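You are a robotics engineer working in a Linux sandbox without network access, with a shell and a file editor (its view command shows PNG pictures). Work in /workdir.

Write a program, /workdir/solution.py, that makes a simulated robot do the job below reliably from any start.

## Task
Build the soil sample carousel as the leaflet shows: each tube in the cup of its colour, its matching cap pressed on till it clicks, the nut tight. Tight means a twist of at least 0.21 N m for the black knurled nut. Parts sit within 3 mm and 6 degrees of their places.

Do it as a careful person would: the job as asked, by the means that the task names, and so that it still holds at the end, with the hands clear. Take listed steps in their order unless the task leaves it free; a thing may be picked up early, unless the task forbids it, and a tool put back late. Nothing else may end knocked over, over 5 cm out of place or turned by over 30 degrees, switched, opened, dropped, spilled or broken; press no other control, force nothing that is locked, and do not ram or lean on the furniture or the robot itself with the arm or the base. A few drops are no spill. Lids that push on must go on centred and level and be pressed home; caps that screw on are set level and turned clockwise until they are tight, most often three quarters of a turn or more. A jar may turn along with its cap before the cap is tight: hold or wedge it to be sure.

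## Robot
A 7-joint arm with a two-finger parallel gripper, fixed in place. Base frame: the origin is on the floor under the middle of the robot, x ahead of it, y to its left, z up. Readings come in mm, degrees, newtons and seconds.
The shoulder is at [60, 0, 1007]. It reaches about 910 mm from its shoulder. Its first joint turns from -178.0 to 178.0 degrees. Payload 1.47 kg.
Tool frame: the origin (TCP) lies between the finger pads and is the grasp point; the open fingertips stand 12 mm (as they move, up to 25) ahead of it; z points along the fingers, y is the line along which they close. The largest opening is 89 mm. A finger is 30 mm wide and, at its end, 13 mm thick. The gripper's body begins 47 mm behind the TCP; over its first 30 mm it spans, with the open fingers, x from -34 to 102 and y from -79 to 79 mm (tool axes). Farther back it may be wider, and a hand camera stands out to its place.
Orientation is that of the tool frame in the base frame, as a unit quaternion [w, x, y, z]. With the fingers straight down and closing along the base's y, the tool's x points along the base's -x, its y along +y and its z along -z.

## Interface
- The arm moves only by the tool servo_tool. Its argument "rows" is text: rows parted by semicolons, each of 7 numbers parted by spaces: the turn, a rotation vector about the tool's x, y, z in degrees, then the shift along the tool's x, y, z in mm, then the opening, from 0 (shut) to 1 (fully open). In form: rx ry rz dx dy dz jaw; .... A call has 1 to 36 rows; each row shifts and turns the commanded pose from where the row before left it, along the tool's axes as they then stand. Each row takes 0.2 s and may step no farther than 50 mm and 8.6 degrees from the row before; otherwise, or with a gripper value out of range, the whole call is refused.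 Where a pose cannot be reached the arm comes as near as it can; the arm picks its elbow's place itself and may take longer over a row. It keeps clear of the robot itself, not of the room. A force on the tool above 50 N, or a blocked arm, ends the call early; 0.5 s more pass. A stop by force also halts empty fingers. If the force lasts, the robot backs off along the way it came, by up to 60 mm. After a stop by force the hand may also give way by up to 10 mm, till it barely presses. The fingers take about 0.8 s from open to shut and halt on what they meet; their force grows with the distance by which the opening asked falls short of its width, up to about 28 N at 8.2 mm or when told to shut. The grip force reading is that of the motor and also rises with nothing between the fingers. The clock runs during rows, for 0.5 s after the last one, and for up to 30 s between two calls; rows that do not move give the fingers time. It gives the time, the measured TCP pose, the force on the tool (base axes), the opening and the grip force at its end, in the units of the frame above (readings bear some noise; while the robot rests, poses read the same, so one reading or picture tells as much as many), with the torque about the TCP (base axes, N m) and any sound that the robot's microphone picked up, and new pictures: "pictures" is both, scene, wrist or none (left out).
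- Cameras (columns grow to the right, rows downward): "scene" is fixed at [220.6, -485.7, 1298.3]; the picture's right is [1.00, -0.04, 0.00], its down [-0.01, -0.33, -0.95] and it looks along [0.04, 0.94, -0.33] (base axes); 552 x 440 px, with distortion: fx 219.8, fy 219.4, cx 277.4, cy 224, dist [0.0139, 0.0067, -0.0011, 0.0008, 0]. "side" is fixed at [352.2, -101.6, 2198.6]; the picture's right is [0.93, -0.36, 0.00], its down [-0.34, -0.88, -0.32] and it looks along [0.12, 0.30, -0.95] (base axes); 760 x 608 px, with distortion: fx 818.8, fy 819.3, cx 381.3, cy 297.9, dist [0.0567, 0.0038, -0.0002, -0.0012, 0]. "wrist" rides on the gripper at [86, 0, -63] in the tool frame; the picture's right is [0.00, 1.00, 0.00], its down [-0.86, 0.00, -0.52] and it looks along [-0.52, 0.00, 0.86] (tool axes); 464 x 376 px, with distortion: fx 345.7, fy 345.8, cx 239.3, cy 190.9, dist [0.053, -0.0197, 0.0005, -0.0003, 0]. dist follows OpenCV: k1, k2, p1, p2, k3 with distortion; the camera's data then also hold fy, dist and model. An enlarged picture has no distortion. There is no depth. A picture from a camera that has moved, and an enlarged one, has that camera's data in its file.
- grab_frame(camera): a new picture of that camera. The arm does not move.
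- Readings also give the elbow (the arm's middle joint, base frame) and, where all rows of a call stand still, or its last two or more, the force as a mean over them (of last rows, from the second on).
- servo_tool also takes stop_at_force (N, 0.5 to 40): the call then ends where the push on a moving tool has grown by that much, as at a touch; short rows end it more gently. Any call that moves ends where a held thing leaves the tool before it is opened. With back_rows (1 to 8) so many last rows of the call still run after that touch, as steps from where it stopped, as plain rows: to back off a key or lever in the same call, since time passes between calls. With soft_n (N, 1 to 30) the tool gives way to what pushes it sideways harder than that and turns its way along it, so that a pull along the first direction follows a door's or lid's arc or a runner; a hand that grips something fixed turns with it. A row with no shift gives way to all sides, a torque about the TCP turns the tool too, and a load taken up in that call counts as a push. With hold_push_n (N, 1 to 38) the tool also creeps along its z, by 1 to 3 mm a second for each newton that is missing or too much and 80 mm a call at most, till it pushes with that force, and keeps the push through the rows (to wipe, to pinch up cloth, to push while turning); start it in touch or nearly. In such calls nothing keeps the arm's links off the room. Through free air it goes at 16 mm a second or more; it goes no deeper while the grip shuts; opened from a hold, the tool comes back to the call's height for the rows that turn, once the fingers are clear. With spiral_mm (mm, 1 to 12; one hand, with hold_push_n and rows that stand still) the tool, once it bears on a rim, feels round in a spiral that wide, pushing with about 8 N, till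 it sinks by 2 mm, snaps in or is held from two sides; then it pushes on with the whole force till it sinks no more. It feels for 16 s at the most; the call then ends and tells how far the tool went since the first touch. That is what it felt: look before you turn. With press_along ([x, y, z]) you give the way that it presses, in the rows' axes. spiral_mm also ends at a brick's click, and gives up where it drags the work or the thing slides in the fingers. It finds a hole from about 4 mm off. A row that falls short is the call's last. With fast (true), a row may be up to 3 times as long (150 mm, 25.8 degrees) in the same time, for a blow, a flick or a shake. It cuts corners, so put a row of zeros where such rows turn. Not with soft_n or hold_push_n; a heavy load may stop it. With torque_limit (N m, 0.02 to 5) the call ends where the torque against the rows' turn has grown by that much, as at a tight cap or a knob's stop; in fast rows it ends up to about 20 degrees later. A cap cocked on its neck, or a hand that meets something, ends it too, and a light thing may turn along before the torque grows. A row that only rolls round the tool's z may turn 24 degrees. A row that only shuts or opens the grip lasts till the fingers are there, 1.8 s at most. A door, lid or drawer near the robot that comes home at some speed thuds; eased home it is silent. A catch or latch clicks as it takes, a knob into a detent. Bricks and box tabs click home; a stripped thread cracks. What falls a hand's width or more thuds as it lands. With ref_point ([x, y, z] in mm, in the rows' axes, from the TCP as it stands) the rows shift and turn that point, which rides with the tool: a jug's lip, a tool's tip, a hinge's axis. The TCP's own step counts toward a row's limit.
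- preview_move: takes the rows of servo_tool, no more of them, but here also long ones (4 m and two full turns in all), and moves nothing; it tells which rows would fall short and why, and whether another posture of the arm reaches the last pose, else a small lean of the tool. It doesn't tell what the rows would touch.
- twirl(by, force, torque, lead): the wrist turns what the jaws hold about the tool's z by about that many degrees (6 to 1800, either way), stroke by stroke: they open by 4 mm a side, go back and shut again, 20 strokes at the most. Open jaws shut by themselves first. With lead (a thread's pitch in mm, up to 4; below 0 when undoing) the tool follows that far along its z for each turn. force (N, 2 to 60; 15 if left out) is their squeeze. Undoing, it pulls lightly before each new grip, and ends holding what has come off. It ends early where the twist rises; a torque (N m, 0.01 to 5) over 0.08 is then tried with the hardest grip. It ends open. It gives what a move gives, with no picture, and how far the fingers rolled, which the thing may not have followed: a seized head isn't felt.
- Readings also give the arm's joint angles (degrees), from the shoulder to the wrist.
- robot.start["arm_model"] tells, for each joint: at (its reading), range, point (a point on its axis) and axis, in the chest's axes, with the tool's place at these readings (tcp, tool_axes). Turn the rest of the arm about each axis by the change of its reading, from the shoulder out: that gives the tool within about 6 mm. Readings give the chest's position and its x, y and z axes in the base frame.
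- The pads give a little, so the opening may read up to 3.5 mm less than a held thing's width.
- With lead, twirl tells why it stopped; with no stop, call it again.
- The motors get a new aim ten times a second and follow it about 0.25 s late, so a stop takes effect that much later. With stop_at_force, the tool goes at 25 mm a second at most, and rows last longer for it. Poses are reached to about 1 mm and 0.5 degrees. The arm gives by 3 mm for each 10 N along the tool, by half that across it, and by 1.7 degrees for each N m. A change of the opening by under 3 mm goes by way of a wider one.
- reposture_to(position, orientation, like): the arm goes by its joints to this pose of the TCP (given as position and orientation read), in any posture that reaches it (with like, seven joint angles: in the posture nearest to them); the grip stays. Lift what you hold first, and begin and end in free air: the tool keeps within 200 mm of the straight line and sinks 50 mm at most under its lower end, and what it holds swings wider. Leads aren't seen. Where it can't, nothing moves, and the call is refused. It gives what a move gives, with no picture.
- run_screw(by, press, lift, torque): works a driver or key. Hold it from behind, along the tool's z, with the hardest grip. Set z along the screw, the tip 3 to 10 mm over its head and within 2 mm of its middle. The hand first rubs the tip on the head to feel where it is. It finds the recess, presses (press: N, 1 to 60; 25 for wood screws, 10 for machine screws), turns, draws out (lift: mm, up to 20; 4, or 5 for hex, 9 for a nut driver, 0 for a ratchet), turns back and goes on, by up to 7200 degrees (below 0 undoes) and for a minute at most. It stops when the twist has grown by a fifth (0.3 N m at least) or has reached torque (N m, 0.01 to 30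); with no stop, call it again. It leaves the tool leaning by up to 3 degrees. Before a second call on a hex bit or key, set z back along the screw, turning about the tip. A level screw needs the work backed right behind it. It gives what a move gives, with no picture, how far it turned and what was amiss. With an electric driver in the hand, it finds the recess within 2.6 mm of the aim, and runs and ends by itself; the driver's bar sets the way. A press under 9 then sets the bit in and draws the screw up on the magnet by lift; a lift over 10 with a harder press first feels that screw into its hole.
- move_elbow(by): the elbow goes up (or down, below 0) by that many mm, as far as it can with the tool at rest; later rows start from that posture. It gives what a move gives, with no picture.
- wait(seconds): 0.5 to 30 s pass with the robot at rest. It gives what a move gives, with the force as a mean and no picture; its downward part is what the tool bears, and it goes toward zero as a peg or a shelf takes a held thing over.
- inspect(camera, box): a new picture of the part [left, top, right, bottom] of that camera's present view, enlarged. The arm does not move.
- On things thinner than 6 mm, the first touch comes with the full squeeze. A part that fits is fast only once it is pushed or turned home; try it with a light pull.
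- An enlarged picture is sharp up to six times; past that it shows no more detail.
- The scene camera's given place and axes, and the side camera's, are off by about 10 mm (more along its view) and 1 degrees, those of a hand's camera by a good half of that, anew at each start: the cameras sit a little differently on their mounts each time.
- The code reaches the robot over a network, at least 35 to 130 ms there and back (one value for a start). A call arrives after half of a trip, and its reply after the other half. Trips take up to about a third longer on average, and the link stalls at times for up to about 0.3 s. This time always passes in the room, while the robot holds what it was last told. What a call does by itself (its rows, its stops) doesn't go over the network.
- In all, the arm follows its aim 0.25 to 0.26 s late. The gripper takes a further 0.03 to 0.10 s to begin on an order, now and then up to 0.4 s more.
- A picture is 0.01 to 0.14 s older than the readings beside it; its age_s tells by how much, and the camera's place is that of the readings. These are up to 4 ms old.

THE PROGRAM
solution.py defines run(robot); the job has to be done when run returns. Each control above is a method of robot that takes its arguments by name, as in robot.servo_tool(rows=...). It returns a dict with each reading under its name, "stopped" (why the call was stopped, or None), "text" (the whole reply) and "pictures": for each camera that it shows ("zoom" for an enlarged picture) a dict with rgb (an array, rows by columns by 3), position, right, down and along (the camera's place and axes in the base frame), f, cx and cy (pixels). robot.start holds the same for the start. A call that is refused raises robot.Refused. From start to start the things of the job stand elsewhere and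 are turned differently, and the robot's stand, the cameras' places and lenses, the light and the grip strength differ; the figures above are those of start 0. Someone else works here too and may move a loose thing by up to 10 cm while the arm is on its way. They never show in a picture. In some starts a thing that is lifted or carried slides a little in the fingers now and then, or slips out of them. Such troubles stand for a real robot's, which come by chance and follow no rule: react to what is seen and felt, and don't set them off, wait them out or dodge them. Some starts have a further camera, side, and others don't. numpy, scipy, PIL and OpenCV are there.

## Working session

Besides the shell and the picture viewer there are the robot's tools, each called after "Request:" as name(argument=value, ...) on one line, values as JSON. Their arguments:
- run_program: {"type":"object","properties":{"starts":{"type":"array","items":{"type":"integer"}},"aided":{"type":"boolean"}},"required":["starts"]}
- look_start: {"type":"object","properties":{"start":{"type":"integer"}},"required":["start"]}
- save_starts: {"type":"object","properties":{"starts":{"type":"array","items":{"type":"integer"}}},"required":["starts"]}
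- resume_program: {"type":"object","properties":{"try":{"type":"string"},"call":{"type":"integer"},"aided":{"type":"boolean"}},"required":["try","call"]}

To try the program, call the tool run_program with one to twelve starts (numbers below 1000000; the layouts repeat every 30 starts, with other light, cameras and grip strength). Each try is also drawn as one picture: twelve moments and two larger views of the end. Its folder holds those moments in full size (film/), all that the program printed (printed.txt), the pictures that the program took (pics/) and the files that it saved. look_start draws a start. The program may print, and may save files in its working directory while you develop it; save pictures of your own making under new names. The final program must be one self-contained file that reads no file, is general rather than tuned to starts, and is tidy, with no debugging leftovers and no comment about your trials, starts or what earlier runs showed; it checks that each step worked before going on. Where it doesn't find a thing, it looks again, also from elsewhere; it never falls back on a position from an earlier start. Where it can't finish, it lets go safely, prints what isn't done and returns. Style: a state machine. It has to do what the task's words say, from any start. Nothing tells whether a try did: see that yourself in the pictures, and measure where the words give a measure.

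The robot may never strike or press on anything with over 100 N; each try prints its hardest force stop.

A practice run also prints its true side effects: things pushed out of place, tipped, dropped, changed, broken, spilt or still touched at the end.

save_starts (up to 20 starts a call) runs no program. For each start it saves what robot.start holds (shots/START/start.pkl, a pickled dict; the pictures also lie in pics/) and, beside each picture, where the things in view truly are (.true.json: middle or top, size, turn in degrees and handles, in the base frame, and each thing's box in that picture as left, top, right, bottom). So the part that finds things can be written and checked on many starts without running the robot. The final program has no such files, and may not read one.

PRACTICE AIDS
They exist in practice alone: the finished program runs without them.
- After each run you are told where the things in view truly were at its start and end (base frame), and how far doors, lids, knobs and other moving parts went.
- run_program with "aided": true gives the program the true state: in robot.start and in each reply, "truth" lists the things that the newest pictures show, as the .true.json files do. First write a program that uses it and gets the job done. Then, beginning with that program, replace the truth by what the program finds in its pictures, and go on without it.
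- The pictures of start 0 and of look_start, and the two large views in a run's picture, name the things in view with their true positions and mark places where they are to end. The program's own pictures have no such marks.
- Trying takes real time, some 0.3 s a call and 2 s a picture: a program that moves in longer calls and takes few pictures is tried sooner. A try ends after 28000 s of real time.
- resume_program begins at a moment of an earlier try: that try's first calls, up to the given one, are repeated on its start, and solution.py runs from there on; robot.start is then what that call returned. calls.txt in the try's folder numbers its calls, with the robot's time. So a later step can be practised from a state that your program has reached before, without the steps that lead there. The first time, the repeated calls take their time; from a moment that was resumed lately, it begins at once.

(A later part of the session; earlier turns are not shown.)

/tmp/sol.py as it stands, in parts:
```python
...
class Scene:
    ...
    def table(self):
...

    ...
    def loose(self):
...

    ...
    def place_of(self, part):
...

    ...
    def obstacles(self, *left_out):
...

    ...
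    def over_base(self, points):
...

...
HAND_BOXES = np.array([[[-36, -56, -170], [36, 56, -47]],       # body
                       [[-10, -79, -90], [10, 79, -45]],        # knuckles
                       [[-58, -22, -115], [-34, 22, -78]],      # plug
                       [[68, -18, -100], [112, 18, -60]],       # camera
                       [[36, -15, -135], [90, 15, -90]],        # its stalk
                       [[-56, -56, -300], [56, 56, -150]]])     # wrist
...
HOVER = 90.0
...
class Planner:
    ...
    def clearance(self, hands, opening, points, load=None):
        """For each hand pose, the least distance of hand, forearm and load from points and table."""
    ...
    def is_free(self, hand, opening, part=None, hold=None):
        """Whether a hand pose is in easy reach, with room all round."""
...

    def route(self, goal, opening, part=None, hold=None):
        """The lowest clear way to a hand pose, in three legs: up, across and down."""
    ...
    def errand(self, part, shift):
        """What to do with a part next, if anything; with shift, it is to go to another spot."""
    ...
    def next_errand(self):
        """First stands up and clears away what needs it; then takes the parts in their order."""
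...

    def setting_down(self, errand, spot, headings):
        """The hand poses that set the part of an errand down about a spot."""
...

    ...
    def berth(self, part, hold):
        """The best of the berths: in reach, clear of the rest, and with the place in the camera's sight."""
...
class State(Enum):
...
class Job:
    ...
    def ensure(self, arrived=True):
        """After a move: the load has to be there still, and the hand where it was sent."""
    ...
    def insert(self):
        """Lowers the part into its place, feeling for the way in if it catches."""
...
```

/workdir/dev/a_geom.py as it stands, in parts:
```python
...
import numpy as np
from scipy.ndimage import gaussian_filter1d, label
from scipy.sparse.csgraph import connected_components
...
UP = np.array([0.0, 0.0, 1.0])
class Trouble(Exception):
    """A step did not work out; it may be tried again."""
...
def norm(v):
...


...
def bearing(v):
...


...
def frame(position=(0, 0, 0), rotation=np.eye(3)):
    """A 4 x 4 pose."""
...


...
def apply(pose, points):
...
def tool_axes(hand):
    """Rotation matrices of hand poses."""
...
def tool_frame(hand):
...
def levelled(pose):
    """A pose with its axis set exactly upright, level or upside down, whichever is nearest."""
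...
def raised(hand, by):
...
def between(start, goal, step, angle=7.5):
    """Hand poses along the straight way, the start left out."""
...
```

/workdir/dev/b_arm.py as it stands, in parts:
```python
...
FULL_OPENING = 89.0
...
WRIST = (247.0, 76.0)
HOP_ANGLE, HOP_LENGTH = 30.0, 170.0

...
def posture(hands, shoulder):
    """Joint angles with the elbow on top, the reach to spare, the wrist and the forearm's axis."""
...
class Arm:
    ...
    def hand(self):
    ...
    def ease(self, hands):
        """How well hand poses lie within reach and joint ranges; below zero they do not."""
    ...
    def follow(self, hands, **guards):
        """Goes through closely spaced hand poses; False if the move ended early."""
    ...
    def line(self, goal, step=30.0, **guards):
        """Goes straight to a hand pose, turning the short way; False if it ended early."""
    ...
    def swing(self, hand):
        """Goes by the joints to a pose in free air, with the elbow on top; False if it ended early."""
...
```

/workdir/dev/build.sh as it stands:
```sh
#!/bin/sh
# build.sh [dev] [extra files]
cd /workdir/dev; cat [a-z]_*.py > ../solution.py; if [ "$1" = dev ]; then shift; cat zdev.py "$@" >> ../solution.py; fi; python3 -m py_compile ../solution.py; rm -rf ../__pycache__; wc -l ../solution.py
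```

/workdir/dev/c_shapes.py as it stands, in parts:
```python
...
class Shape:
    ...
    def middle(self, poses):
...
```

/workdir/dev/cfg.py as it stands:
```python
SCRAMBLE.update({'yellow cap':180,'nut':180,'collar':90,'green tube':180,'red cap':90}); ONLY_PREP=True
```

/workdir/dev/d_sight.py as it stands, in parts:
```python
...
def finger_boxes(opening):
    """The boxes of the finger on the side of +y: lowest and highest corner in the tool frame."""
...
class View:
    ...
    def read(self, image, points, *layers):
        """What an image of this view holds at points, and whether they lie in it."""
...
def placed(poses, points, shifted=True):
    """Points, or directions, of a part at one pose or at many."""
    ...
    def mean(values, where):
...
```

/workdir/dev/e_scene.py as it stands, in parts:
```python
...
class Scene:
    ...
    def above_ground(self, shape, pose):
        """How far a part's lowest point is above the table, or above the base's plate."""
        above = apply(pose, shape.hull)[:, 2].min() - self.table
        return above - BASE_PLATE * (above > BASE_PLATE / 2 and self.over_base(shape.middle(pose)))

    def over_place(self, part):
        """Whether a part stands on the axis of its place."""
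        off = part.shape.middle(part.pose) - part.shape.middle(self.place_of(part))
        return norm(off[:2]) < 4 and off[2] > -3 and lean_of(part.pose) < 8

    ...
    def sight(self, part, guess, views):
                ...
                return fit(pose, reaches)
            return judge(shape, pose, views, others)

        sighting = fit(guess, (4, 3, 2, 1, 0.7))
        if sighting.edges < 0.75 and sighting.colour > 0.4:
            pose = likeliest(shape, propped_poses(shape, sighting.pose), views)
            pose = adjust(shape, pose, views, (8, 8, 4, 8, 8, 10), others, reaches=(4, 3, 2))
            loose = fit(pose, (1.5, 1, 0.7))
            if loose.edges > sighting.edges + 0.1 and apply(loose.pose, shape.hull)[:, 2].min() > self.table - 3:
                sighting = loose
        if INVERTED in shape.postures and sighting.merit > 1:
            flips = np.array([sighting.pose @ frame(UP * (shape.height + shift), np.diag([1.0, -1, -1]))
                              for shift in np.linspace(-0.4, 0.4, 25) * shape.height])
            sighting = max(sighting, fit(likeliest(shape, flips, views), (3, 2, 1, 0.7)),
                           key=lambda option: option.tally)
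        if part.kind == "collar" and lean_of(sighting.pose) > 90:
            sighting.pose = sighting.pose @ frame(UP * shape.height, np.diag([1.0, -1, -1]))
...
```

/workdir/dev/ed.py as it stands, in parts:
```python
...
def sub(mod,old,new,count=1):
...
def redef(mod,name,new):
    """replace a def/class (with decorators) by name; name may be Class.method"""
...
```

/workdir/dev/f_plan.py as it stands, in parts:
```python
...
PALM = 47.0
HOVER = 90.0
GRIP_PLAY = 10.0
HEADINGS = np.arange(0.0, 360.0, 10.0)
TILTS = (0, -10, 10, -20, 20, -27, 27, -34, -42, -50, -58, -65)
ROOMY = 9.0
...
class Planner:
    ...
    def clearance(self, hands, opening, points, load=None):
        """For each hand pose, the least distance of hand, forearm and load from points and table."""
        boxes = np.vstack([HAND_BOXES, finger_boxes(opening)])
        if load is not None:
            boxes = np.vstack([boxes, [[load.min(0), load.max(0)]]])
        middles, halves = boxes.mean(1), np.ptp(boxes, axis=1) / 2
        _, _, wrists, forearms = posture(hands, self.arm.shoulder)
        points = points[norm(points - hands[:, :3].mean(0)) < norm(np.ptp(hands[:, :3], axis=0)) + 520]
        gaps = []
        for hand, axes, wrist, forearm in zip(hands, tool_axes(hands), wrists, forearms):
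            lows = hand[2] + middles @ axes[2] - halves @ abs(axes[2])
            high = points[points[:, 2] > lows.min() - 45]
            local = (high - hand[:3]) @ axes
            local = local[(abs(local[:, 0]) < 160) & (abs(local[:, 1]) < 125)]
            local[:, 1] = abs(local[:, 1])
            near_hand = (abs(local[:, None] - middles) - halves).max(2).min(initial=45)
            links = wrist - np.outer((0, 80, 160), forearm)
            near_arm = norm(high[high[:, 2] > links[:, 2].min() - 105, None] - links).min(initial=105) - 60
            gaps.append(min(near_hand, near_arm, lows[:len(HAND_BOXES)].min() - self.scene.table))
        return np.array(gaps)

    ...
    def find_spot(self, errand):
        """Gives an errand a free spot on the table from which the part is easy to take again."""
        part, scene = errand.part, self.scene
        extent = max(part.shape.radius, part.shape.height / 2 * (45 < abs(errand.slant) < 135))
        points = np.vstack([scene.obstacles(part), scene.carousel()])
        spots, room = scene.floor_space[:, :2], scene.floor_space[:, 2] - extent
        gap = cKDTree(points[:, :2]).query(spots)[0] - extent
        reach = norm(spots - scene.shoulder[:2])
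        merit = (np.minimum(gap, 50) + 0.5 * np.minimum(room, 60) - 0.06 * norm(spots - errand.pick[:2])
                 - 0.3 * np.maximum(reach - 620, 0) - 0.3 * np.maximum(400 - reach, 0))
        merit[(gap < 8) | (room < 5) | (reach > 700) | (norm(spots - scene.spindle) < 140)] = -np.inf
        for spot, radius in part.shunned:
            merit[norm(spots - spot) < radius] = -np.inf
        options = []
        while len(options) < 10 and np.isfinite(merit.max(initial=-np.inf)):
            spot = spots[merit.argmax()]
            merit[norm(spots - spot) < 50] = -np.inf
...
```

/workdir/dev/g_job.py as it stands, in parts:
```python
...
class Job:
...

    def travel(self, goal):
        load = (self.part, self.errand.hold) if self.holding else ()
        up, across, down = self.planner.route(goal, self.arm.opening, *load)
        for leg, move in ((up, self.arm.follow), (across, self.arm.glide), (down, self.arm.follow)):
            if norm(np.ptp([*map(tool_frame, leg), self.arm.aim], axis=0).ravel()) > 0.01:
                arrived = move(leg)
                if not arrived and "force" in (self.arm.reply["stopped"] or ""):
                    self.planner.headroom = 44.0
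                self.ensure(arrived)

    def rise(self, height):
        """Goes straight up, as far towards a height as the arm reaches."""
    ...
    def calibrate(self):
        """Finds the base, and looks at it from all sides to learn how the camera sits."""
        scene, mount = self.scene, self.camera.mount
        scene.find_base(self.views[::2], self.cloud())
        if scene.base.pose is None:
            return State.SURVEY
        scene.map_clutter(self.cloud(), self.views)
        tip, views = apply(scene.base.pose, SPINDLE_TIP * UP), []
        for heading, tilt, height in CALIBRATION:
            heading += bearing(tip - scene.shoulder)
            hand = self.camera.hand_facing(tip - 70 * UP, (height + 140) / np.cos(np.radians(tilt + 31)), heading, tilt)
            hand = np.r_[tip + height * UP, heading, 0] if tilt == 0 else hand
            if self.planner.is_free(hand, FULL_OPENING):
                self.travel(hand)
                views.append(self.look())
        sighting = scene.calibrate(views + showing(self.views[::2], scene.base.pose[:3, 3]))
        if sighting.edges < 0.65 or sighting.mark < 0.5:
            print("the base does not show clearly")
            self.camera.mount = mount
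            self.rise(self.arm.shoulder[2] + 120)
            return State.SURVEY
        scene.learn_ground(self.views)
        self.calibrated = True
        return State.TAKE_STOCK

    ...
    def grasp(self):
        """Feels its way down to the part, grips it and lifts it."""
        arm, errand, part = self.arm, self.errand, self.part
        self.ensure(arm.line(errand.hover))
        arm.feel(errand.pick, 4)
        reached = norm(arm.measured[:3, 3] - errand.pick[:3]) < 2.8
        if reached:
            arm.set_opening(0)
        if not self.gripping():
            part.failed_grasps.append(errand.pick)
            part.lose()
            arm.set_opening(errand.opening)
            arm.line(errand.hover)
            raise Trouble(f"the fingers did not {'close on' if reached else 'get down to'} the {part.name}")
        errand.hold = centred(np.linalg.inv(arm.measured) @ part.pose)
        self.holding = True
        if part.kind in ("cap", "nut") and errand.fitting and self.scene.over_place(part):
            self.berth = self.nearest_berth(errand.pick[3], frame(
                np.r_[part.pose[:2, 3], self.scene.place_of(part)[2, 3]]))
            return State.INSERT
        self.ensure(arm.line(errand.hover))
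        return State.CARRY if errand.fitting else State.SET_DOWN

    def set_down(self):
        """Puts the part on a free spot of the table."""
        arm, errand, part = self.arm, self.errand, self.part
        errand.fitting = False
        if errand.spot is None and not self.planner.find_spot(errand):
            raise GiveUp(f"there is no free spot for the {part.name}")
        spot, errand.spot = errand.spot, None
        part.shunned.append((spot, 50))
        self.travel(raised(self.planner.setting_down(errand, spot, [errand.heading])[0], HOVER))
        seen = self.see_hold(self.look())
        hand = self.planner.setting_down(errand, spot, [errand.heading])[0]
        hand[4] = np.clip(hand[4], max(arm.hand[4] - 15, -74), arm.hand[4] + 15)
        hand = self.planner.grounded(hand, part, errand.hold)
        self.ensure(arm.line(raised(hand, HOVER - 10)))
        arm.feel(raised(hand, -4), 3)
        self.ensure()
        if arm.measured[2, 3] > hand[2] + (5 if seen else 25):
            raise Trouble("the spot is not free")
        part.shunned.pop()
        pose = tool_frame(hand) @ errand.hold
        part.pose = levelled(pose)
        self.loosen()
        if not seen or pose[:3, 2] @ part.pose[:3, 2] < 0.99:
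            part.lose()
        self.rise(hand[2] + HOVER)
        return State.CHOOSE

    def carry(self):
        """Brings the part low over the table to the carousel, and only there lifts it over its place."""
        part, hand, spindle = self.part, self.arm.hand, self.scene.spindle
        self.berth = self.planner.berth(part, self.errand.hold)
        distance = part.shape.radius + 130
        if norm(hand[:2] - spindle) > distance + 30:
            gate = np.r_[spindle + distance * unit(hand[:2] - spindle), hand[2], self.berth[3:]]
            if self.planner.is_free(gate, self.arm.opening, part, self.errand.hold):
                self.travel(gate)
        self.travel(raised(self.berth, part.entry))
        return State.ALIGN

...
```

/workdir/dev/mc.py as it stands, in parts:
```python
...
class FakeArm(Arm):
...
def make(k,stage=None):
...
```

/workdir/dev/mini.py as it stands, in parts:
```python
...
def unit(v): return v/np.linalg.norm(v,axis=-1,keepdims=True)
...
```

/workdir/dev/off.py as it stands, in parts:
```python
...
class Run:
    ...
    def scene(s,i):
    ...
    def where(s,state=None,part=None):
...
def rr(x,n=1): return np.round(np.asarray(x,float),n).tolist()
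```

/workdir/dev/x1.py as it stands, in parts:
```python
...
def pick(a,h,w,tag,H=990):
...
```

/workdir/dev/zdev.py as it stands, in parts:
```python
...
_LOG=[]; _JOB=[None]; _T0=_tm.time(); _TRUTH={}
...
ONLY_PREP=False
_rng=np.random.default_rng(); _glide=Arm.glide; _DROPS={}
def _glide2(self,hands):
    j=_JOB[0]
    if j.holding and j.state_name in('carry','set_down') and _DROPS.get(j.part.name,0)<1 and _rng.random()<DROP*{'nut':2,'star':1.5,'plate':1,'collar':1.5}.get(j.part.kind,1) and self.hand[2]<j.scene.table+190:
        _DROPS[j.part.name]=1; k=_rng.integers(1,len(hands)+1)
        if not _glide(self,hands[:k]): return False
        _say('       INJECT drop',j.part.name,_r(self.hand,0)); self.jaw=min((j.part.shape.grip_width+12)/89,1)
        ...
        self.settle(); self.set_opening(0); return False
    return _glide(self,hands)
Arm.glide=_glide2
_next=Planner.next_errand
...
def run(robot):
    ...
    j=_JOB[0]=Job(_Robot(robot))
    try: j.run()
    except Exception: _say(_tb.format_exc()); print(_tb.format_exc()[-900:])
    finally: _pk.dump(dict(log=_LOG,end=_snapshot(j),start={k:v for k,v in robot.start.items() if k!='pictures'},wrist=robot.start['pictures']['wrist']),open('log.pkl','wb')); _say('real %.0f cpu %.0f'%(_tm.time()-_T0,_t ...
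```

```bash
cd /workdir && cat dev/mc.py; sed -n '1,60p' dev/c_shapes.py
```

```text
"""Monte Carlo of the planner on dropped parts: mc.py KIND POSTURE N [near]"""
from off import *
import multiprocessing as mp, copy, os
RUNS={0:'017_start30',1:'015_start1',2:'016_start2',3:'016_start3',4:'015_start4',5:'016_start5',6:'016_start6',7:'015_start7',8:'015_start8',9:'016_start9',10:'015_start10',11:'016_start11',12:'015_start12',13:'016_start13',14:'016_start14',15:'017_start15',16:'016_start16',17:'016_start17',18:'016_start18',19:'017_start19'}
class FakeArm(Arm):
    def __init__(s): s.shoulder=np.array([60,0,1007.]); s.aim=tool_frame(np.array([400,300,1100,220,0.]))
def cache():
    out={}
    for k,name in RUNS.items():
        R=Run(name); n=R.where('calibrate')[0]; V=[R.view(i) for i in range(n)]; i0=R.where('approach')[0]; sc=R.scene(i0)
        cloud=np.vstack([apply(a.pose,depth_points(a,b)) for a,b in zip(V[::2],V[1::2])]); sc.map_clutter(cloud,V); sc.map_table(V)
        st={}
        for i in R.where('approach'):
            l=R.L[i]; nf=sum(f for _,f in l['parts'])
            if all(p is not None for p,_ in l['parts']): st[nf]=l['parts']
        out[k]=dict(base=sc.base.pose,clutter=sc.clutter,floor=sc.floor_space,first=R.L[i0]['parts'],stages=st,mount=R.cam.mount); print(k,len(sc.clutter),sorted(st),flush=True)
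    pickle.dump(out,open('/workdir/dev/layouts.pkl','wb'))
if not os.path.exists('/workdir/dev/layouts.pkl'): cache()
LAY=pickle.load(open('/workdir/dev/layouts.pkl','rb'))
def make(k,stage=None):
    L=LAY[k]; sc=Scene(np.array([60,0,1007.])); sc.base.pose=L['base']; sc.clutter=L['clutter']; sc.floor_space=L['floor']
    parts=L['first'] if stage is None else L['stages'][max(s for s in L['stages'] if s<=stage)]
    for i,(p,(pose,f)) in enumerate(zip(sc.parts,parts)):
        p.pose,p.fitted=pose,False
        if stage and i<stage: p.pose,p.fitted=sc.place_of(p),True
    return sc
def dropped(seed,kind,post,near):
    rng=np.random.default_rng(seed); k=seed%20; names=[p.kind for p in make_parts()]; stage=rng.choice([i for i,n in enumerate(names) if n==kind]); sc=make(k,stage); p=sc.parts[stage]
    pts=cKDTree(sc.obstacles(p)); fl=cKDTree(sc.floor_space[:,:2]); p0=p.pose[:2,3]
    while True:
        xy=sc.spindle+rng.normal(0,70,2) if near else p0+(sc.spindle-p0)*rng.uniform(0,.6)+rng.normal(0,50,2)
        loc=apply(np.linalg.inv(sc.base.pose),np.r_[xy,0]); on=abs(loc[:2]).max()<70
        z=sc.table+6*on+(p.shape.radius if post==90 else p.shape.height/2)
        pose=upright((0,0,0),rng.uniform(0,360))@frame(rotation=turn([0,post,0])); pose[:3,3]=np.r_[xy,z]-pose[:3,2]*p.shape.height/2
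        h=apply(pose,p.shape.hull); hl=apply(np.linalg.inv(sc.base.pose),h)
        if pts.query(h)[0].min()<4 or (abs(hl[:,:2]).max(1)<29).any() or (not on and ((abs(hl[:,:2]).max(1)<70)&(hl[:,2]<6)).any()): continue
        if fl.query(xy)[0]>25 and not on: continue
        p.pose=pose; return sc,p
def play(sc,until=None,most=8):
    pl=Planner(FakeArm(),sc); arm=pl.arm; out=[]; ok=False
    def go(h,*load):
        pl.route(h,load[0].shape.grip_width if load else 60,*load); arm.aim=tool_frame(h)
    for _ in range(most):
        e=pl.next_errand()
        if e is None: out.append('STUCK'); break
        p=e.part; nm='' if p is until else p.name+' '
        try:
            go(e.hover)
            if e.fitting:
                go(raised(pl.berth(p,e.hold),p.entry),p,e.hold); p.fitted=True; p.pose=sc.place_of(p)
                if until or e.merit<5: out.append('%sfit m%.0f'%(nm,e.merit))
                if p is until or not sc.loose: ok=True; break
            else:
                h=pl.setting_down(e,e.spot,[e.heading])[0]; go(raised(h,HOVER),p,e.hold); out.append('%st%d>%d m%.0f'%(nm,e.pick[4],h[4],e.merit)+"a"*int(e.axial)+("s%d"%(e.opening-p.shape.grip_width-10) if e.opening>p.shape.grip_width+11 else "")); p.pose=levelled(tool_frame(h)@e.hold)
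        except Trouble as t: out.append('%sNOWAY t%d'%(nm,e.pick[4])); break
    return ok,out
def one(a):
    t=time.time()
    if a[1]=='all': ok,out=play(make(a[0]),None,40); return a[0],ok,out,'',time.time()-t
    sc,p=dropped(*a); c=p.shape.middle(p.pose); d='sp%.0f r%.0f cl%.0f'%(norm(c[:2]-sc.spindle),norm(c[:2]-[60,0]),cKDTree(sc.clutter[:,:2]).query(c[:2])[0]); ok,out=play(sc,p)
    return a[0],ok,out,d,time.time()-t
if __name__=='__main__':
    a=sys.argv; jobs=[(k,'all') for k in range(20)] if a[1]=='all' else [(s,a[1],int(a[2]),len(a)>4) for s in range(int(a[3]))]
    with mp.Pool(2) as P: res=P.map(one,jobs,1)
    for s,ok,out,d,t in res:
        if not ok or a[1]=='all' or os.environ.get('V'): print(s,'OK' if ok else 'FAIL',d,', '.join(out),'%.0fs'%t)
    print(a[1:],'ok',sum(r[1] for r in res),'of',len(res),'trips %.1f'%np.mean([len(r[2]) for r in res if r[1]]),'cpu %.1f'%np.mean([r[4] for r in res]))


# ---------------------------------------------------------------------------------------------
# What the kit looks like. A part's z runs up its axis from its foot, its x points at its mark.
# ---------------------------------------------------------------------------------------------

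SEATS = {"yellow": -18.0, "green": 54.0, "blue": 126.0, "purple": 198.0, "red": 270.0}
SEAT_RADIUS = 46.0
SPINDLE_TIP = 183.1
BASE_PLATE = 6.0
STANDING, LYING, INVERTED = 0.0, 90.0, 180.0

# Against the table's colour: hue, its spread, and the least saturation that counts in full.
HUES = {"red": (0, 13, 0.2), "orange": (24, 9, 0.5), "brass": (38, 9, 0.3), "yellow": (47, 9, 0.2),
        "green": (137, 30, 0.15), "blue": (223, 14, 0.22), "purple": (272, 22, 0.15),
        "grey": (227, 28, 0.08)}
COLOURS = [*HUES, "black"]
SHOWS, LACKS, BESIDE = 1, 0, -1     # a colour at a point; beside the outline it lacks, seen from either end


def around(radius, z, count, centre=(0, 0)):
    """Points of a level circle, and their outward directions."""
    outward = towards(np.arange(count) * 360.0 / count)
    return outward * radius + [*centre, z], outward


def seat_centre(colour):
    return SEAT_RADIUS * towards(SEATS[colour])[:2]


@dataclass
class Shape:
    """The bodies, edges and colours of a thing, and where it is gripped."""

    radius: float
    height: float
    colour: str = None
    grip_width: float = 0.0
    grip_depth: float = 0.0
    flange: float = 0.0
    symmetry: int = 0               # like sectors, told apart by the mark; 0 for a round thing
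    postures: tuple = (STANDING,)
    mark: np.ndarray = None         # points on the mark
    mark_sign: float = -1.0         # whether the mark is darker or lighter than its ground
    bodies: np.ndarray = field(default_factory=lambda: np.zeros((0, 6)))    # x y inner outer z z
    edges: np.ndarray = field(default_factory=lambda: np.zeros((0, 7)))     # point, tangent, flank
    dabs: np.ndarray = field(default_factory=lambda: np.zeros((0, 8)))      # point, normal, colour, shows
    hull: np.ndarray = field(default_factory=lambda: np.zeros((0, 3)))

    def middle(self, poses):
        return poses[..., :3, 3] + poses[..., :3, 2] * self.height / 2

    def add_edges(self, points, tangents, flank=0.0):
        rows = np.c_[points, np.broadcast_to(tangents, points.shape), np.full(len(points), flank)]
        self.edges = np.vstack([self.edges, rows])

    def circle(self, radius, z, centre=(0, 0)):
        points, outward = around(radius, z, int(np.clip(2.5 * radius, 16, 72)), centre)
        self.add_edges(points, np.cross(UP, outward))
```

```bash
cd /workdir && export OMP_NUM_THREADS=1 OPENBLAS_NUM_THREADS=1; cp -r dev /workdir/dev_019 && cat > dev/mcrisk.py <<'E'
"""how high and how near the table's edge loads are carried: mcrisk.py LIFT"""
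from mc import *
from scipy.spatial import ConvexHull
LIFT=float(sys.argv[1])
def one(k):
    sc=make(k); pl=Planner(FakeArm(),sc); arm=pl.arm; rec=[]; eq=ConvexHull(sc.floor_space[:,:2]).equations; t0=time.time()
    edge=lambda p:16-(p[:,:2]@eq[:,:2].T+eq[:,2]).max(1)
    def note(p,hold,path):
        d=np.vstack([between(a,b,10,4) for a,b in zip(path,path[1:]) if norm(a[:3]-b[:3])>.1] or [path[:1]])
        P=np.array([tool_frame(h)@hold for h in d]); low=placed(P,p.shape.hull[::3])[...,2].min(1)-sc.table; mid=p.shape.middle(P)
        rec.append((p.kind,np.c_[low,edge(mid),norm(mid[:,:2]-sc.spindle)]))
    def go(h,*load):
        legs=pl.route(h,load[0].shape.grip_width if load else 60,*load); a=legs[0][0].copy(); a[:3]=arm.hand[:3]; arm.aim=tool_frame(h)
        if load: note(*load,np.vstack([a,*legs]))
    for _ in range(40):
        if not sc.loose: break
        e=pl.next_errand()
        if e is None: print(k,'STUCK'); break
        p=e.part; up=e.hover if e.axial else raised(e.pick,LIFT); note(p,e.hold,np.array([e.pick,up])); arm.aim=tool_frame(up)
        try:
            if e.fitting:
                b=pl.berth(p,e.hold); hand=arm.hand; dist=p.shape.radius+130
                if hasattr(pl,'gate'):
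                    g=pl.gate(p,e.hold,b)
                    if g is not None: go(g,p,e.hold)
                elif norm(hand[:2]-sc.spindle)>dist+30:
                    gate=np.r_[sc.spindle+dist*unit(hand[:2]-sc.spindle),hand[2],b[3:]]
                    if pl.is_free(gate,p.shape.grip_width,p,e.hold): go(gate,p,e.hold)
                go(raised(b,p.entry),p,e.hold); p.fitted=True; p.pose=sc.place_of(p)
            else:
                h=pl.setting_down(e,e.spot,[e.heading])[0]; go(raised(h,LIFT),p,e.hold); note(p,e.hold,np.array([raised(h,LIFT),h])); p.pose=levelled(tool_frame(h)@e.hold)
        except Trouble as t: print(k,'NOWAY',p.name); break
    return rec,time.time()-t0
with mp.Pool(2) as P: res=P.map(one,range(20),1)
print('cpu %.1f'%np.mean([r[1] for r in res]))
for kind in ('tube','cap','plate','nut','star','collar'):
    A=np.vstack([a for r in res for k,a in r[0] if k==kind]); off=.5*np.exp(-A[:,1].clip(0)/(25+.35*A[:,0].clip(0)))
    print('%-6s path/start %4.0f  mean h %3.0f  <50: %2.0f%%  >150: %2.0f%%  over carousel %2.0f%% (%3.0fmm)  P(off) %.1f%%  sum %.1f'%(kind,len(A)*10/20,A[:,0].mean(),100*(A[:,0]<50).mean(),100*(A[:,0]>150).mean(),100*(A[:,2]<90).mean(),(A[:,2]<90).sum()/2,100*off.mean(),off.sum()/20))
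E
python3 dev/mcrisk.py 90; python3 - <<'E'
import sys; sys.path.insert(0,'/workdir/dev')
from ed import *
sub('f','''            gaps.append(min(near_hand, near_arm, lows[:len(HAND_BOXES)].min() - self.scene.table))
''','''            lowest = lows[:len(HAND_BOXES) if load is None else None].min()
            gaps.append(min(near_hand, near_arm, lowest - self.scene.table))
''')
E
python3 dev/mcrisk.py 30
```

```text
cpu 11.1
tube   path/start 5146  mean h 134  <50:  9%  >150: 41%  over carousel 28% (1456mm)  P(off) 6.5%  sum 33.3
cap    path/start 4101  mean h 142  <50: 10%  >150: 50%  over carousel 22% (916mm)  P(off) 8.2%  sum 33.7
plate  path/start 1450  mean h 174  <50:  8%  >150: 68%  over carousel 29% (416mm)  P(off) 3.9%  sum 5.7
nut    path/start  715  mean h 149  <50: 10%  >150: 47%  over carousel 23% (168mm)  P(off) 8.3%  sum 5.9
star   path/start 1042  mean h 134  <50:  8%  >150: 38%  over carousel 16% (162mm)  P(off) 4.7%  sum 4.9
collar path/start  559  mean h 155  <50: 10%  >150: 53%  over carousel 28% (157mm)  P(off) 6.1%  sum 3.4
0 NOWAY star
8 NOWAY purple tube
cpu 11.4
tube   path/start 4698  mean h 141  <50: 16%  >150: 53%  over carousel 31% (1466mm)  P(off) 7.4%  sum 34.7
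cap    path/start 3804  mean h 149  <50: 13%  >150: 60%  over carousel 24% (908mm)  P(off) 8.8%  sum 33.3
plate  path/start 1356  mean h 175  <50: 12%  >150: 70%  over carousel 29% (394mm)  P(off) 4.1%  sum 5.5
nut    path/start  648  mean h 150  <50: 20%  >150: 52%  over carousel 24% (156mm)  P(off) 7.8%  sum 5.0
star   path/start  925  mean h 140  <50: 21%  >150: 51%  over carousel 17% (160mm)  P(off) 5.2%  sum 4.8
collar path/start  541  mean h 159  <50: 13%  >150: 58%  over carousel 28% (152mm)  P(off) 6.5%  sum 3.5
```

```bash
cd /workdir && export OMP_NUM_THREADS=1 OPENBLAS_NUM_THREADS=1; python3 - <<'E'
import sys; sys.path.insert(0,'/workdir/dev')
from ed import *
redef('f','Planner.route','''
    def level_ways(self, start, goal):
        """The corners of ways across at one height, the lowest first; some hold the hand steeper."""
        def above(hand, z, inward):
            options = np.tile(raised(hand, z - hand[2]), (8, 1))
            options[:, :2] -= np.outer(inward + 25 * np.arange(8), unit((hand[:3] - self.arm.shoulder)[:2]))
            return options[np.argmax(np.minimum(self.arm.ease(options), 0))]

        for inward, rise, limit in product((0, 90), range(0, 390, 30), (90, 20, 0)):
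            if limit == 90 or max(abs(start[4]), abs(goal[4])) > limit + 1:
                first, last = (above(hand, max(start[2], goal[2]) + rise, inward) for hand in (start, goal))
                steeper = (np.r_[hand[:4], np.clip(hand[4], -limit, limit)] for hand in (first, last))
                yield [first, *(above(hand, hand[2], 0) for hand in steeper), last]

    def low_way(self, start, goal, clearance):
        """The corners of a way on which a load stays low, and well inside the table's edges."""
        lanes = LANE * np.arange(-6, 7)
        hands = np.repeat(np.vstack([start, between(start, goal, LANE)])[:, None], len(lanes), 1)
        hands[..., :3] += np.outer(lanes, unit(np.cross(UP, goal[:3] - start[:3])))
        hands[..., 2] = self.scene.table + 40
        lack = np.ones(hands.shape[:2])
        while lack.max() > 0:
            lack[lack > 0] = self.headroom + 4 - clearance(hands[lack > 0])
            hands[..., 2] += np.maximum(lack, 10) * (lack > 0)
        risks = (hands[..., 2] - self.scene.table + np.maximum(130 - self.scene.room_at(hands[..., :2]), 0)
                 + 1e4 * (np.minimum(self.arm.ease(hands), self.arm.ease(raised(hands, 40))) < 0))
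        changes = abs(lanes - lanes[:, None])
        lengths = np.where(changes > LANE, np.inf, np.hypot(changes, 10 + norm(goal[:2] - start[:2]) / len(hands)))
        totals, origins = np.where(lanes == 0, 0, np.inf), []
        for risk in risks[1:]:
            origins.append((totals[:, None] + lengths * risk).argmin(0))
            totals = (totals[:, None] + lengths * risk).min(0)
        chosen = [len(lanes) // 2]
        for origin in origins[::-1]:
            chosen.insert(0, origin[chosen[0]])
        way = hands[np.arange(len(hands)), chosen]
        way[[0, -1], 2] = np.maximum(way[[0, -1], 2], [start[2], goal[2]])
        way[:, 2] = maximum_filter1d(way[:, 2], 3)
        return way

    def route(self, goal, opening, part=None, hold=None):
        """A low and clear way to a hand pose, in three legs: up, across and down."""
        arm, points = self.arm, self.scene.obstacles(part)
        load = None if part is None else apply(hold, part.shape.hull)
        step = 45 if part is None else 22

        def unwound(hand):
            azimuth = bearing(hand[:3] - arm.shoulder)
            return np.r_[hand[:3], azimuth + (hand[3] - azimuth) % 360, hand[4]]

        def room(hands):
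            return self.clearance(hands, opening, points, load)

        start, goal, options = unwound(arm.hand), unwound(np.array(goal, float)), []
        tightest, hardest = min(room(start[None])[0] - 1, -3), min(arm.ease(start) - 1, -4)
        for corners in chain([self.low_way(start, goal, room)] if part else [], self.level_ways(start, goal)):
            across = np.vstack([between(a, b, step) for a, b in zip(corners, corners[1:])])
            up, down = between(start, corners[0], 30), between(corners[-1], goal, 30)
            joints = posture(np.vstack([up, across, down]), arm.shoulder)[0]
            if (arm.ease(up).min() < hardest or arm.ease(np.vstack([across, down])).min() < -4
                    or abs(np.diff(joints, axis=0)).max() > 1.5 * HOP_ANGLE):
                continue
            wide, narrow = room(across).min(), room(down).min()
            if min(wide - 5, narrow + 3, room(up).min() - tightest) >= 0:
                options.append((min(wide - self.headroom, narrow - 2), up, across, down))
                if options[-1][0] >= 0:
                    break
        if not options:
            raise Trouble("there is no clear way")
        return max(options, key=lambda option: option[0])[1:]
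''')
sub('f','HOVER = 90.0\n','HOVER = 90.0\nLIFT = 30.0\nLANE = 30.0\n')
sub('a','gaussian_filter1d, label','gaussian_filter1d, label, maximum_filter1d')
sub('e','''    def over_place(self, part):''','''    def room_at(self, places):
        """How far the bare table reaches about some places."""
        distances, nearest = cKDTree(self.floor_space[:, :2]).query(places)
        return self.floor_space[nearest, 2] - distances

    def over_place(self, part):''')
E
python3 - <<'E'
s=open('/workdir/dev/mcrisk.py').read()
a=s.index("                if hasattr(pl,'gate')"); b=s.index("                go(raised(b,p.entry)")
s=s[:a]+s[b:]
s=s.replace("        if load: note(*load,np.vstack([a,*legs]))","        if load:\n            note(*load,np.vstack([a,*legs]))\n            if np.ptp(legs[1][:,2])<1 and legs[1][0,2]>860 and len(legs[1])>6: print(k,'level',load[0].name,rr(a,0),rr(h,0),round(legs[1][0,2]))")
open('/workdir/dev/mcrisk.py','w').write(s)
E
python3 dev/mcrisk.py 30 | tail -40
```

```text
8 NOWAY purple tube
0 level yellow tube [376.0, 468.0, 847.0, 360.0, 0.0] [523.0, 362.0, 948.0, 120.0, 0.0] 1038
0 NOWAY star
5 level blue tube [248.0, 596.0, 847.0, 360.0, 0.0] [439.0, 519.0, 948.0, 260.0, 0.0] 1008
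9 level green tube [270.0, 642.0, 847.0, 320.0, -10.0] [617.0, 408.0, 948.0, 240.0, -10.0] 1038
9 level blue tube [387.0, 315.0, 847.0, 360.0, 0.0] [580.0, 448.0, 948.0, 260.0, 0.0] 1038
9 level green cap [752.0, 14.0, 799.0, 120.0, -10.0] [625.0, 413.0, 951.0, 200.0, -10.0] 951
9 level blue cap [436.0, 355.0, 797.0, 330.0, 0.0] [580.0, 448.0, 949.0, 300.0, 0.0] 979
14 level red cap [340.0, 494.0, 797.0, 290.0, 0.0] [364.0, 335.0, 949.0, 190.0, 0.0] 979
15 level guide plate [658.0, 304.0, 817.0, 80.0, 0.0] [502.0, 403.0, 985.0, 80.0, 0.0] 1015
15 level green tube [296.0, 564.0, 847.0, 360.0, 0.0] [548.0, 410.0, 948.0, 190.0, 0.0] 1038
cpu 47.4
tube   path/start 4676  mean h  88  <50: 43%  >150: 21%  over carousel 26% (1200mm)  P(off) 3.7%  sum 17.2
cap    path/start 4066  mean h  94  <50: 39%  >150: 28%  over carousel 18% (734mm)  P(off) 3.5%  sum 14.2
plate  path/start 1366  mean h 128  <50: 22%  >150: 41%  over carousel 25% (342mm)  P(off) 2.6%  sum 3.5
nut    path/start  637  mean h 107  <50: 35%  >150: 36%  over carousel 24% (152mm)  P(off) 4.9%  sum 3.1
star   path/start  887  mean h  98  <50: 46%  >150: 34%  over carousel 18% (160mm)  P(off) 2.3%  sum 2.0
collar path/start  559  mean h 107  <50: 30%  >150: 32%  over carousel 37% (208mm)  P(off) 3.1%  sum 1.8
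```

```bash
cd /workdir && export OMP_NUM_THREADS=1 OPENBLAS_NUM_THREADS=1; cat > /tmp/dbg.py <<'E'
import sys; sys.path.insert(0,'/workdir/dev')
from mc import *
_lw=Planner.low_way
def lw(self,start,goal,room):
    c=_lw(self,start,goal,room); arm=self.arm
    across=np.vstack([between(a,b,22) for a,b in zip(c,c[1:])]); up,down=between(start,c[0],30),between(c[-1],goal,30); j=posture(np.vstack([up,across,down]),arm.shoulder)[0]
    w=room(across); t=min(room(start[None])[0]-1,-3)
    bad=dict(easeup=arm.ease(up).min()<min(arm.ease(start)-1,-4),ease=arm.ease(np.vstack([across,down])).min()<-4,jump=abs(np.diff(j,axis=0)).max()>45,wide=w.min()<22,narrow=room(down).min()<2,up=room(up).min()<t)
    if any(bad.values()): print(K,[k for k in bad if bad[k]],rr(start,0),rr(goal,0),'wide %.0f at %d/%d'%(w.min(),w.argmin(),len(w)),'up',rr(room(np.vstack([start,up])),0),'ease',rr(arm.ease(across).min()),flush=True)
    return c
Planner.low_way=lw
def one(k):
    global K; K=k
    sc=make(k); pl=Planner(FakeArm(),sc); arm=pl.arm
    for _ in range(40):
        if not sc.loose: break
        e=pl.next_errand(); p=e.part; arm.aim=tool_frame(e.hover if e.axial else raised(e.pick,LIFT)); K=(k,p.name)
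        h=raised(pl.berth(p,e.hold),p.entry) if e.fitting else raised(pl.setting_down(e,e.spot,[e.heading])[0],LIFT)
        try: pl.route(h,p.shape.grip_width,p,e.hold)
        except Trouble: print(K,'NOWAY')
        arm.aim=tool_frame(h)
        if e.fitting: p.fitted=True; p.pose=sc.place_of(p)
        else: p.pose=levelled(tool_frame(raised(h,-LIFT))@e.hold)
with mp.Pool(2) as P: P.map(one,[0,8,9,15,5,14],1)
E
python3 /tmp/dbg.py | sed 's/\.0//g'
```

```text
(8, 'purple tube') ['narrow'] [400, 286, 801, 161, -34] [111, 572, 801, 180, -34] wide 26 at 31/32 up [-5, 16, 31] ease 22.7
(8, 'purple tube') NOWAY
(8, 'collar') ['wide'] [646, 70, 797, 70, 0] [537, 297, 965, 90, 0] wide 20 at 15/28 up [27, 30] ease 35.3
(0, 'yellow tube') ['ease'] [376, 468, 847, 360, 0] [523, 362, 948, 120, 0] wide 26 at 2/47 up [30, 30] ease -4.2
(0, 'star') ['narrow'] [852, 238, 807, 210, -34] [633, 233, 807, 290, -34] wide 26 at 0/11 up [-17, 4, 26] ease 17
(8, 'star') ['narrow'] [815, 30, 806, 150, -20] [671, 88, 806, 80, -20] wide 26 at 0/10 up [-3, 26] ease 34.1
(0, 'star') NOWAY
(9, 'green tube') ['ease'] [270, 642, 847, 320, -10] [617, 408, 948, 240, -10] wide 26 at 0/36 up [26, 26] ease -11
(15, 'guide plate') ['ease'] [658, 304, 817, 80, 0] [502, 403, 985, 80, 0] wide 26 at 6/20 up [24, 30] ease -6.3
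(9, 'blue tube') ['ease'] [387, 315, 847, 360, 0] [580, 448, 948, 260, 0] wide 26 at 11/26 up [22, 32] ease -9.6
(15, 'green tube') ['ease'] [296, 564, 847, 360, 0] [548, 410, 948, 190, 0] wide 26 at 1/34 up [30, 30] ease -12.5
(9, 'green cap') ['ease'] [752, 14, 799, 120, -10] [625, 413, 951, 200, -10] wide 26 at 0/32 up [25, 26] ease -6.6
(9, 'blue cap') ['ease'] [436, 355, 797, 330, 0] [580, 448, 949, 300, 0] wide 29 at 8/16 up [11, 16, 26, 28] ease -7
(9, 'star') ['narrow'] [834, 182, 806, 190, -20] [673, 240, 806, 110, -20] wide 26 at 0/11 up [-3, 26] ease 14.7
(5, 'blue tube') ['ease'] [248, 596, 847, 360, 0] [439, 519, 948, 260, 0] wide 26 at 2/23 up [30, 30] ease -4.7
(14, 'red cap') ['wide'] [340, 494, 797, 290, 0] [364, 335, 949, 190, 0] wide 20 at 4/27 up [24, 24, 34] ease 22.4
```

```bash
cd /workdir && export OMP_NUM_THREADS=1 OPENBLAS_NUM_THREADS=1; python3 - <<'E'
import sys; sys.path.insert(0,'/workdir/dev')
from ed import *
redef('f','Planner.clearance','''
    def clearance(self, hands, opening, points, part=None, hold=None):
        """For each hand pose, the least distance of hand, forearm and load from points and table."""
        boxes = np.vstack([HAND_BOXES, finger_boxes(opening)])
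        middles, halves = boxes.mean(1), np.ptp(boxes, axis=1) / 2
        _, _, wrists, forearms = posture(hands, self.arm.shoulder)
        points = points[norm(points - hands[:, :3].mean(0)) < norm(np.ptp(hands[:, :3], axis=0)) + 520]
        gaps = []
        for hand, axes, wrist, forearm in zip(hands, tool_axes(hands), wrists, forearms):
            lows = hand[2] + middles @ axes[2] - halves @ abs(axes[2])
            high = points[points[:, 2] > lows.min() - 45]
            local = (high - hand[:3]) @ axes
            local = local[(abs(local[:, 0]) < 160) & (abs(local[:, 1]) < 125)]
            local[:, 1] = abs(local[:, 1])
            near_hand = (abs(local[:, None] - middles) - halves).max(2).min(initial=45)
            links = wrist - np.outer((0, 80, 160), forearm)
            near_arm = norm(high[high[:, 2] > links[:, 2].min() - 105, None] - links).min(initial=105) - 60
            gaps.append(min(near_hand, near_arm, lows[:len(HAND_BOXES)].min() - self.scene.table))
            if part is not None:
                pose = frame(hand[:3], axes) @ hold
                gaps[-1] = min(gaps[-1], part.shape.distances(pose, points).min(initial=45),
                               part.shape.lowest(pose) - self.scene.table)
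        return np.array(gaps)
''')
redef('f','Planner.is_free','''
    def is_free(self, hand):
        """Whether a pose of the open hand is in easy reach, with room all round."""
        return self.arm.ease(hand) > 0 and self.clearance(hand[None], FULL_OPENING, self.scene.obstacles())[0] > 25
''')
sub('f','''        load = None if part is None else apply(hold, part.shape.hull)
        step =''','''        step =''')
sub('f','return self.clearance(hands, opening, points, load)\n','return self.clearance(hands, opening, points, part, hold)\n')
sub('f','self.headroom + 4 - clearance','self.headroom + 6 - clearance')
sub('f','''        risks = (hands[..., 2] - self.scene.table + np.maximum(130 - self.scene.room_at(hands[..., :2]), 0)
                 + 1e4 * (np.minimum(self.arm.ease(hands), self.arm.ease(raised(hands, 40))) < 0))
''','''        hands[[0, -1], :, 2] = np.maximum(hands[[0, -1], :, 2], [[start[2]], [goal[2]]])
        highest = hands.copy()
        highest[..., 2] = maximum_filter(hands[..., 2], 3)
        risks = (hands[..., 2] - self.scene.table + np.maximum(130 - self.scene.room_at(hands[..., :2]), 0)
                 - 1e3 * np.minimum(self.arm.ease(np.array([hands, highest])).min(0), 0))
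''')
sub('f','''        way[[0, -1], 2] = np.maximum(way[[0, -1], 2], [start[2], goal[2]])
        way[:, 2] = maximum_filter1d(way[:, 2], 3)
''','''        way[:, 2] = maximum_filter(way[:, 2], 3)
''')
sub('a','maximum_filter1d','maximum_filter')
sub('c','''    def add_edges(''','''    def lowest(self, pose):
        """The height of the lowest point."""
        return pose[2, 3] + (self.hull @ pose[2, :3]).min()

    def distances(self, pose, points):
        """How far points are from the cylinder that holds the shape."""
        x, y, z = ((points - self.middle(pose)) @ pose[:3, :3]).T
        return np.maximum(np.hypot(x, y) - self.radius, abs(z) - self.height / 2)

    def add_edges(''')
sub('e','above = apply(pose, shape.hull)[:, 2].min() - self.table','above = shape.lowest(pose) - self.table')
sub('e','apply(loose.pose, shape.hull)[:, 2].min() > self.table - 3','shape.lowest(loose.pose) > self.table - 3')
sub('g','self.planner.is_free(hand, FULL_OPENING)','self.planner.is_free(hand)')
E
grep -n "radius" dev/c_shapes.py | sed -n 1,40p | grep Shape; grep -n "Shape(" dev/c_shapes.py; python3 /tmp/dbg.py | sed 's/\.0//g'
```

```text
112:    shape = Shape(99, SPINDLE_TIP, symmetry=4)
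130:    shape = Shape(14, 9, "brass", 28, 6.5, postures=(STANDING, LYING))
141:    shape = Shape(64, 44, "purple", 24, 14, flange=11.5, symmetry=1)
157:    shape = Shape(65, 42, "grey", 24, 17, flange=5, symmetry=5, mark_sign=1.0)
177:    shape = Shape(13, 75, colour, 26, 20, postures=(STANDING, LYING, INVERTED))
193:    shape = Shape(16, 14.3, colour, 32, 11.3, postures=(STANDING, LYING, INVERTED))
207:    shape = Shape(54, 20, "orange", 24, 13.5, flange=5, symmetry=5)
225:    shape = Shape(16, 20, "black", 32, 12, postures=(STANDING, LYING, INVERTED))
(9, 'blue tube') ['ease'] [387, 315, 847, 360, 0] [580, 448, 948, 260, 0] wide 28 at 2/20 up [30, 34] ease -23.3
(9, 'blue cap') ['ease'] [436, 355, 797, 330, 0] [580, 448, 949, 300, 0] wide 31 at 0/17 up [11, 18, 26, 32] ease -6.4
(14, 'red cap') ['wide'] [340, 494, 797, 290, 0] [364, 335, 949, 190, 0] wide 20 at 4/27 up [24, 24, 36] ease 20.6
```

```bash
cd /workdir && export OMP_NUM_THREADS=1 OPENBLAS_NUM_THREADS=1; python3 - <<'E'
import sys; sys.path.insert(0,'/workdir/dev')
from ed import *
redef('b','Arm.glide','''
    def glide(self, hands, gently=False):
        """Goes along poses in free air by the joints, in hops so short that it stays near them.

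        Gently, it goes through every pose, and only the last step of each hop is by the joints.
        """
        postures, joints, first = posture(hands, self.shoulder)[0], self.joints, 0
        for index, hand in enumerate(hands):
            if (index + 1 < len(hands) and (abs(postures[index + 1] - joints) < HOP_ANGLES).all()
                    and (gently or norm(hands[index + 1, :3] - self.hand[:3]) < HOP_LENGTH)):
                continue
            if gently and not self.follow(hands[first:index]) and self.reply["stopped"]:
                return False
            try:
                arrived = self.swing(hand)
            except self.robot.Refused:
                arrived = self.line(hand)
            if not arrived:
                return False
            joints, first = postures[index], index + 1
        return True
''')
sub('b','HOP_ANGLE, HOP_LENGTH = 30.0, 170.0','HOP_ANGLES, HOP_LENGTH = np.array([30, 30, 30, 30, 30, 30, 70.0]), 170.0')
sub('f','or abs(np.diff(joints, axis=0)).max() > 1.5 * HOP_ANGLE):','or abs(np.diff(joints, axis=0)).max() > 45):')
redef('g','Job.travel','''
    def travel(self, goal):
        arm, load = self.arm, (self.part, self.errand.hold) if self.holding else ()
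        up, across, down = self.planner.route(goal, arm.opening, *load)
        for leg in (up, across, down):
            if norm(np.ptp([*map(tool_frame, leg), arm.aim], axis=0).ravel()) > 0.01:
                arrived = arm.glide(leg, gently=self.holding) if leg is across else arm.follow(leg)
                if not arrived and "force" in (arm.reply["stopped"] or ""):
                    self.planner.headroom = 44.0
                self.ensure(arrived)
''')
redef('g','Job.carry','''
    def carry(self):
        """Brings the part over its place."""
        self.berth = self.planner.berth(self.part, self.errand.hold)
        self.travel(raised(self.berth, self.part.entry))
        return State.ALIGN
''')
sub('g','''        self.ensure(arm.line(errand.hover))
        return State.CARRY''','''        self.ensure(arm.line(errand.hover if errand.axial else raised(errand.pick, LIFT), step=15))
        return State.CARRY''')
sub('g','[errand.heading])[0], HOVER))','[errand.heading])[0], LIFT))')
sub('g','arm.line(raised(hand, HOVER - 10))','arm.line(raised(hand, LIFT))')
sub('f','''(np.minimum(gap, 50) + 0.5 * np.minimum(room, 60) - 0.06 * norm(spots - errand.pick[:2])''','''(np.minimum(gap, 50) + 0.35 * np.minimum(room, 110) - 0.08 * norm(spots - errand.pick[:2])''')
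s=open('/workdir/dev/zdev.py').read()
s=s.replace('def _glide2(self,hands):','def _glide2(self,hands,gently=False):').replace('_glide(self,hands[:k])','_glide(self,hands[:k],gently)').replace('    return _glide(self,hands)\n','    return _glide(self,hands,gently)\n').replace(' and self.hand[2]<j.scene.table+190:',':')
s=s.replace("""    finally: _pk.dump(dict(log=_LOG,""","""    finally: _pk.dump(dict(log=_LOG if len(_LOG)<165 else _LOG[:45]+[dict(l,png=l['png'] if i>len(_LOG)-165 else None) for i,l in enumerate(_LOG[45:])],""")
open('/workdir/dev/zdev.py','w').write(s)
E
python3 dev/mcrisk.py 30 | tail -14;  python3 dev/mc.py all | cut -c1-200
```

```text
12 level yellow tube [379.0, 512.0, 853.0, 110.0, -10.0] [584.0, 238.0, 847.0, 90.0, -10.0] 1033
14 level red cap [340.0, 494.0, 797.0, 290.0, 0.0] [364.0, 335.0, 949.0, 190.0, 0.0] 979
cpu 50.9
tube   path/start 4854  mean h  90  <50: 41%  >150: 22%  over carousel 28% (1362mm)  P(off) 3.3%  sum 16.2
cap    path/start 4252  mean h 101  <50: 35%  >150: 31%  over carousel 20% (850mm)  P(off) 3.8%  sum 16.0
plate  path/start 1395  mean h 129  <50: 22%  >150: 42%  over carousel 27% (380mm)  P(off) 2.6%  sum 3.6
nut    path/start  720  mean h 107  <50: 37%  >150: 35%  over carousel 23% (165mm)  P(off) 4.5%  sum 3.2
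star   path/start  922  mean h 104  <50: 46%  >150: 38%  over carousel 20% (183mm)  P(off) 2.6%  sum 2.4
collar path/start  582  mean h 114  <50: 24%  >150: 34%  over carousel 38% (220mm)  P(off) 3.6%  sum 2.1
Still running in the background as job /tmp/bash_jobs.1000/b889249cb027 (pid 1730).
```

```bash
tail -22 /tmp/bash_jobs.1000/b889249cb027/stdout | cut -c1-220; cat /tmp/bash_jobs.1000/b889249cb027/stderr | tail
```

```text
collar path/start  582  mean h 114  <50: 24%  >150: 34%  over carousel 38% (220mm)  P(off) 3.6%  sum 2.1
0 OK  yellow tube t20>20 m13, guide plate t-10>-10 m13, yellow cap t-20>-20 m12, purple cap t0>0 m13, red cap t-10>-10 m11, star t-34>-34 m11 57s
1 OK   45s
2 OK  yellow tube t0>0 m12, red tube t20>20 m11, purple cap t0>0 m9, blue tube t-10>-10 m13 52s
3 OK  red tube t-10>-10 m9, nut t0>0 m8, yellow tube t-10>-10 m12, green tube t-10>-10 m13, green cap t-27>-27 m11 57s
4 OK  purple tube t-34>-34 m11, green cap t-20>-20 m12 38s
5 OK  cup plate t-10>-10 m13, nut t0>0 m13, yellow cap t-42>-42 m11, purple cap t20>20 m10, red cap t-10>-10 m13, blue tube t-20>-20 m12, star t-10>-10 m12 48s
6 OK  red tube t0>0 m4, red tube t20>-70 m12, nut t-10>-10 m3, purple cap t0>0 m12, blue tube t-10>-10 m13, purple tube fit m5 44s
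7 OK  blue cap t-10>-10 m8, green cap t-10>-10 m11 42s
8 OK  red tube t20>20 m12, blue tube t0>0 m14, purple tube t-34>-33 m10s10, purple tube t20>-70 m13, star t-20>-20 m12 47s
9 OK  yellow tube t0>0 m11, yellow cap t0>0 m13, star t-20>-20 m11 40s
10 OK  star t-10>-10 m12 32s
11 OK  purple tube t20>20 m10, blue tube t0>7 m12, blue tube t20>-70 m13, nut t0>0 m12, blue cap t0>0 m13, green tube t-10>-10 m11 59s
12 OK  yellow tube t-10>-10 m11, collar t-10>-10 m12, green tube t-20>-20 m12, red tube t-10>-10 m13 55s
13 OK  yellow tube t10>-71 m6 65s
14 OK  yellow cap t0>0 m13, green cap t10>10 m8, green tube t-10>-10 m13 63s
15 OK  yellow tube t0>0 m13, blue tube t10>9 m6, blue tube t20>-70 m12, purple cap t0>0 m10, collar t-34>-34 m11, green tube t-10>-10 m11, green cap t-34>-34 m11 55s
16 OK  blue tube t20>-70 m14, yellow cap t-10>-10 m11, green cap t-10>-10 m11, purple cap t20>20 m11, red cap t-10>-10 m10 66s
17 OK  purple cap t0>0 m12, green cap t-20>-20 m12 49s
18 OK  purple tube t-20>-20 m13, red tube t0>-2 m10, red tube t20>-70 m14, yellow cap t-10>-10 m7, purple cap t-10>-10 m4, star t-20>-20 m11 81s
19 OK  yellow tube t-10>-10 m13, red tube t-10>-10 m11, green cap t0>0 m12, cup plate t-10>-10 m11, green tube t-20>-20 m12 60s
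['all'] ok 20 of 20 trips 4.0 cpu 52.7
```

```bash
cd /workdir && python3 - <<'E'
import sys; sys.path.insert(0,'/workdir/dev')
from ed import *
sub('f','''np.maximum(130 - self.scene.room_at(hands[..., :2]), 0)
''','''np.maximum(130 - self.scene.room_at(hands[..., :2]), 0)
                 + 200 * self.scene.over_base(hands[..., :3])
''')
sub('f','''"""The corners of a way on which a load stays low, and well inside the table's edges."""''','''"""The corners of a way on which a load stays low, off the base and well inside the table's edges."""''')
E
echo "DROP=0.12" > dev/cfg.py; sh dev/build.sh dev cfg.py; rm -rf runs/00[0-9]*/pics runs/01[0-4]*/pics
```

```text
2289 ../solution.py
```

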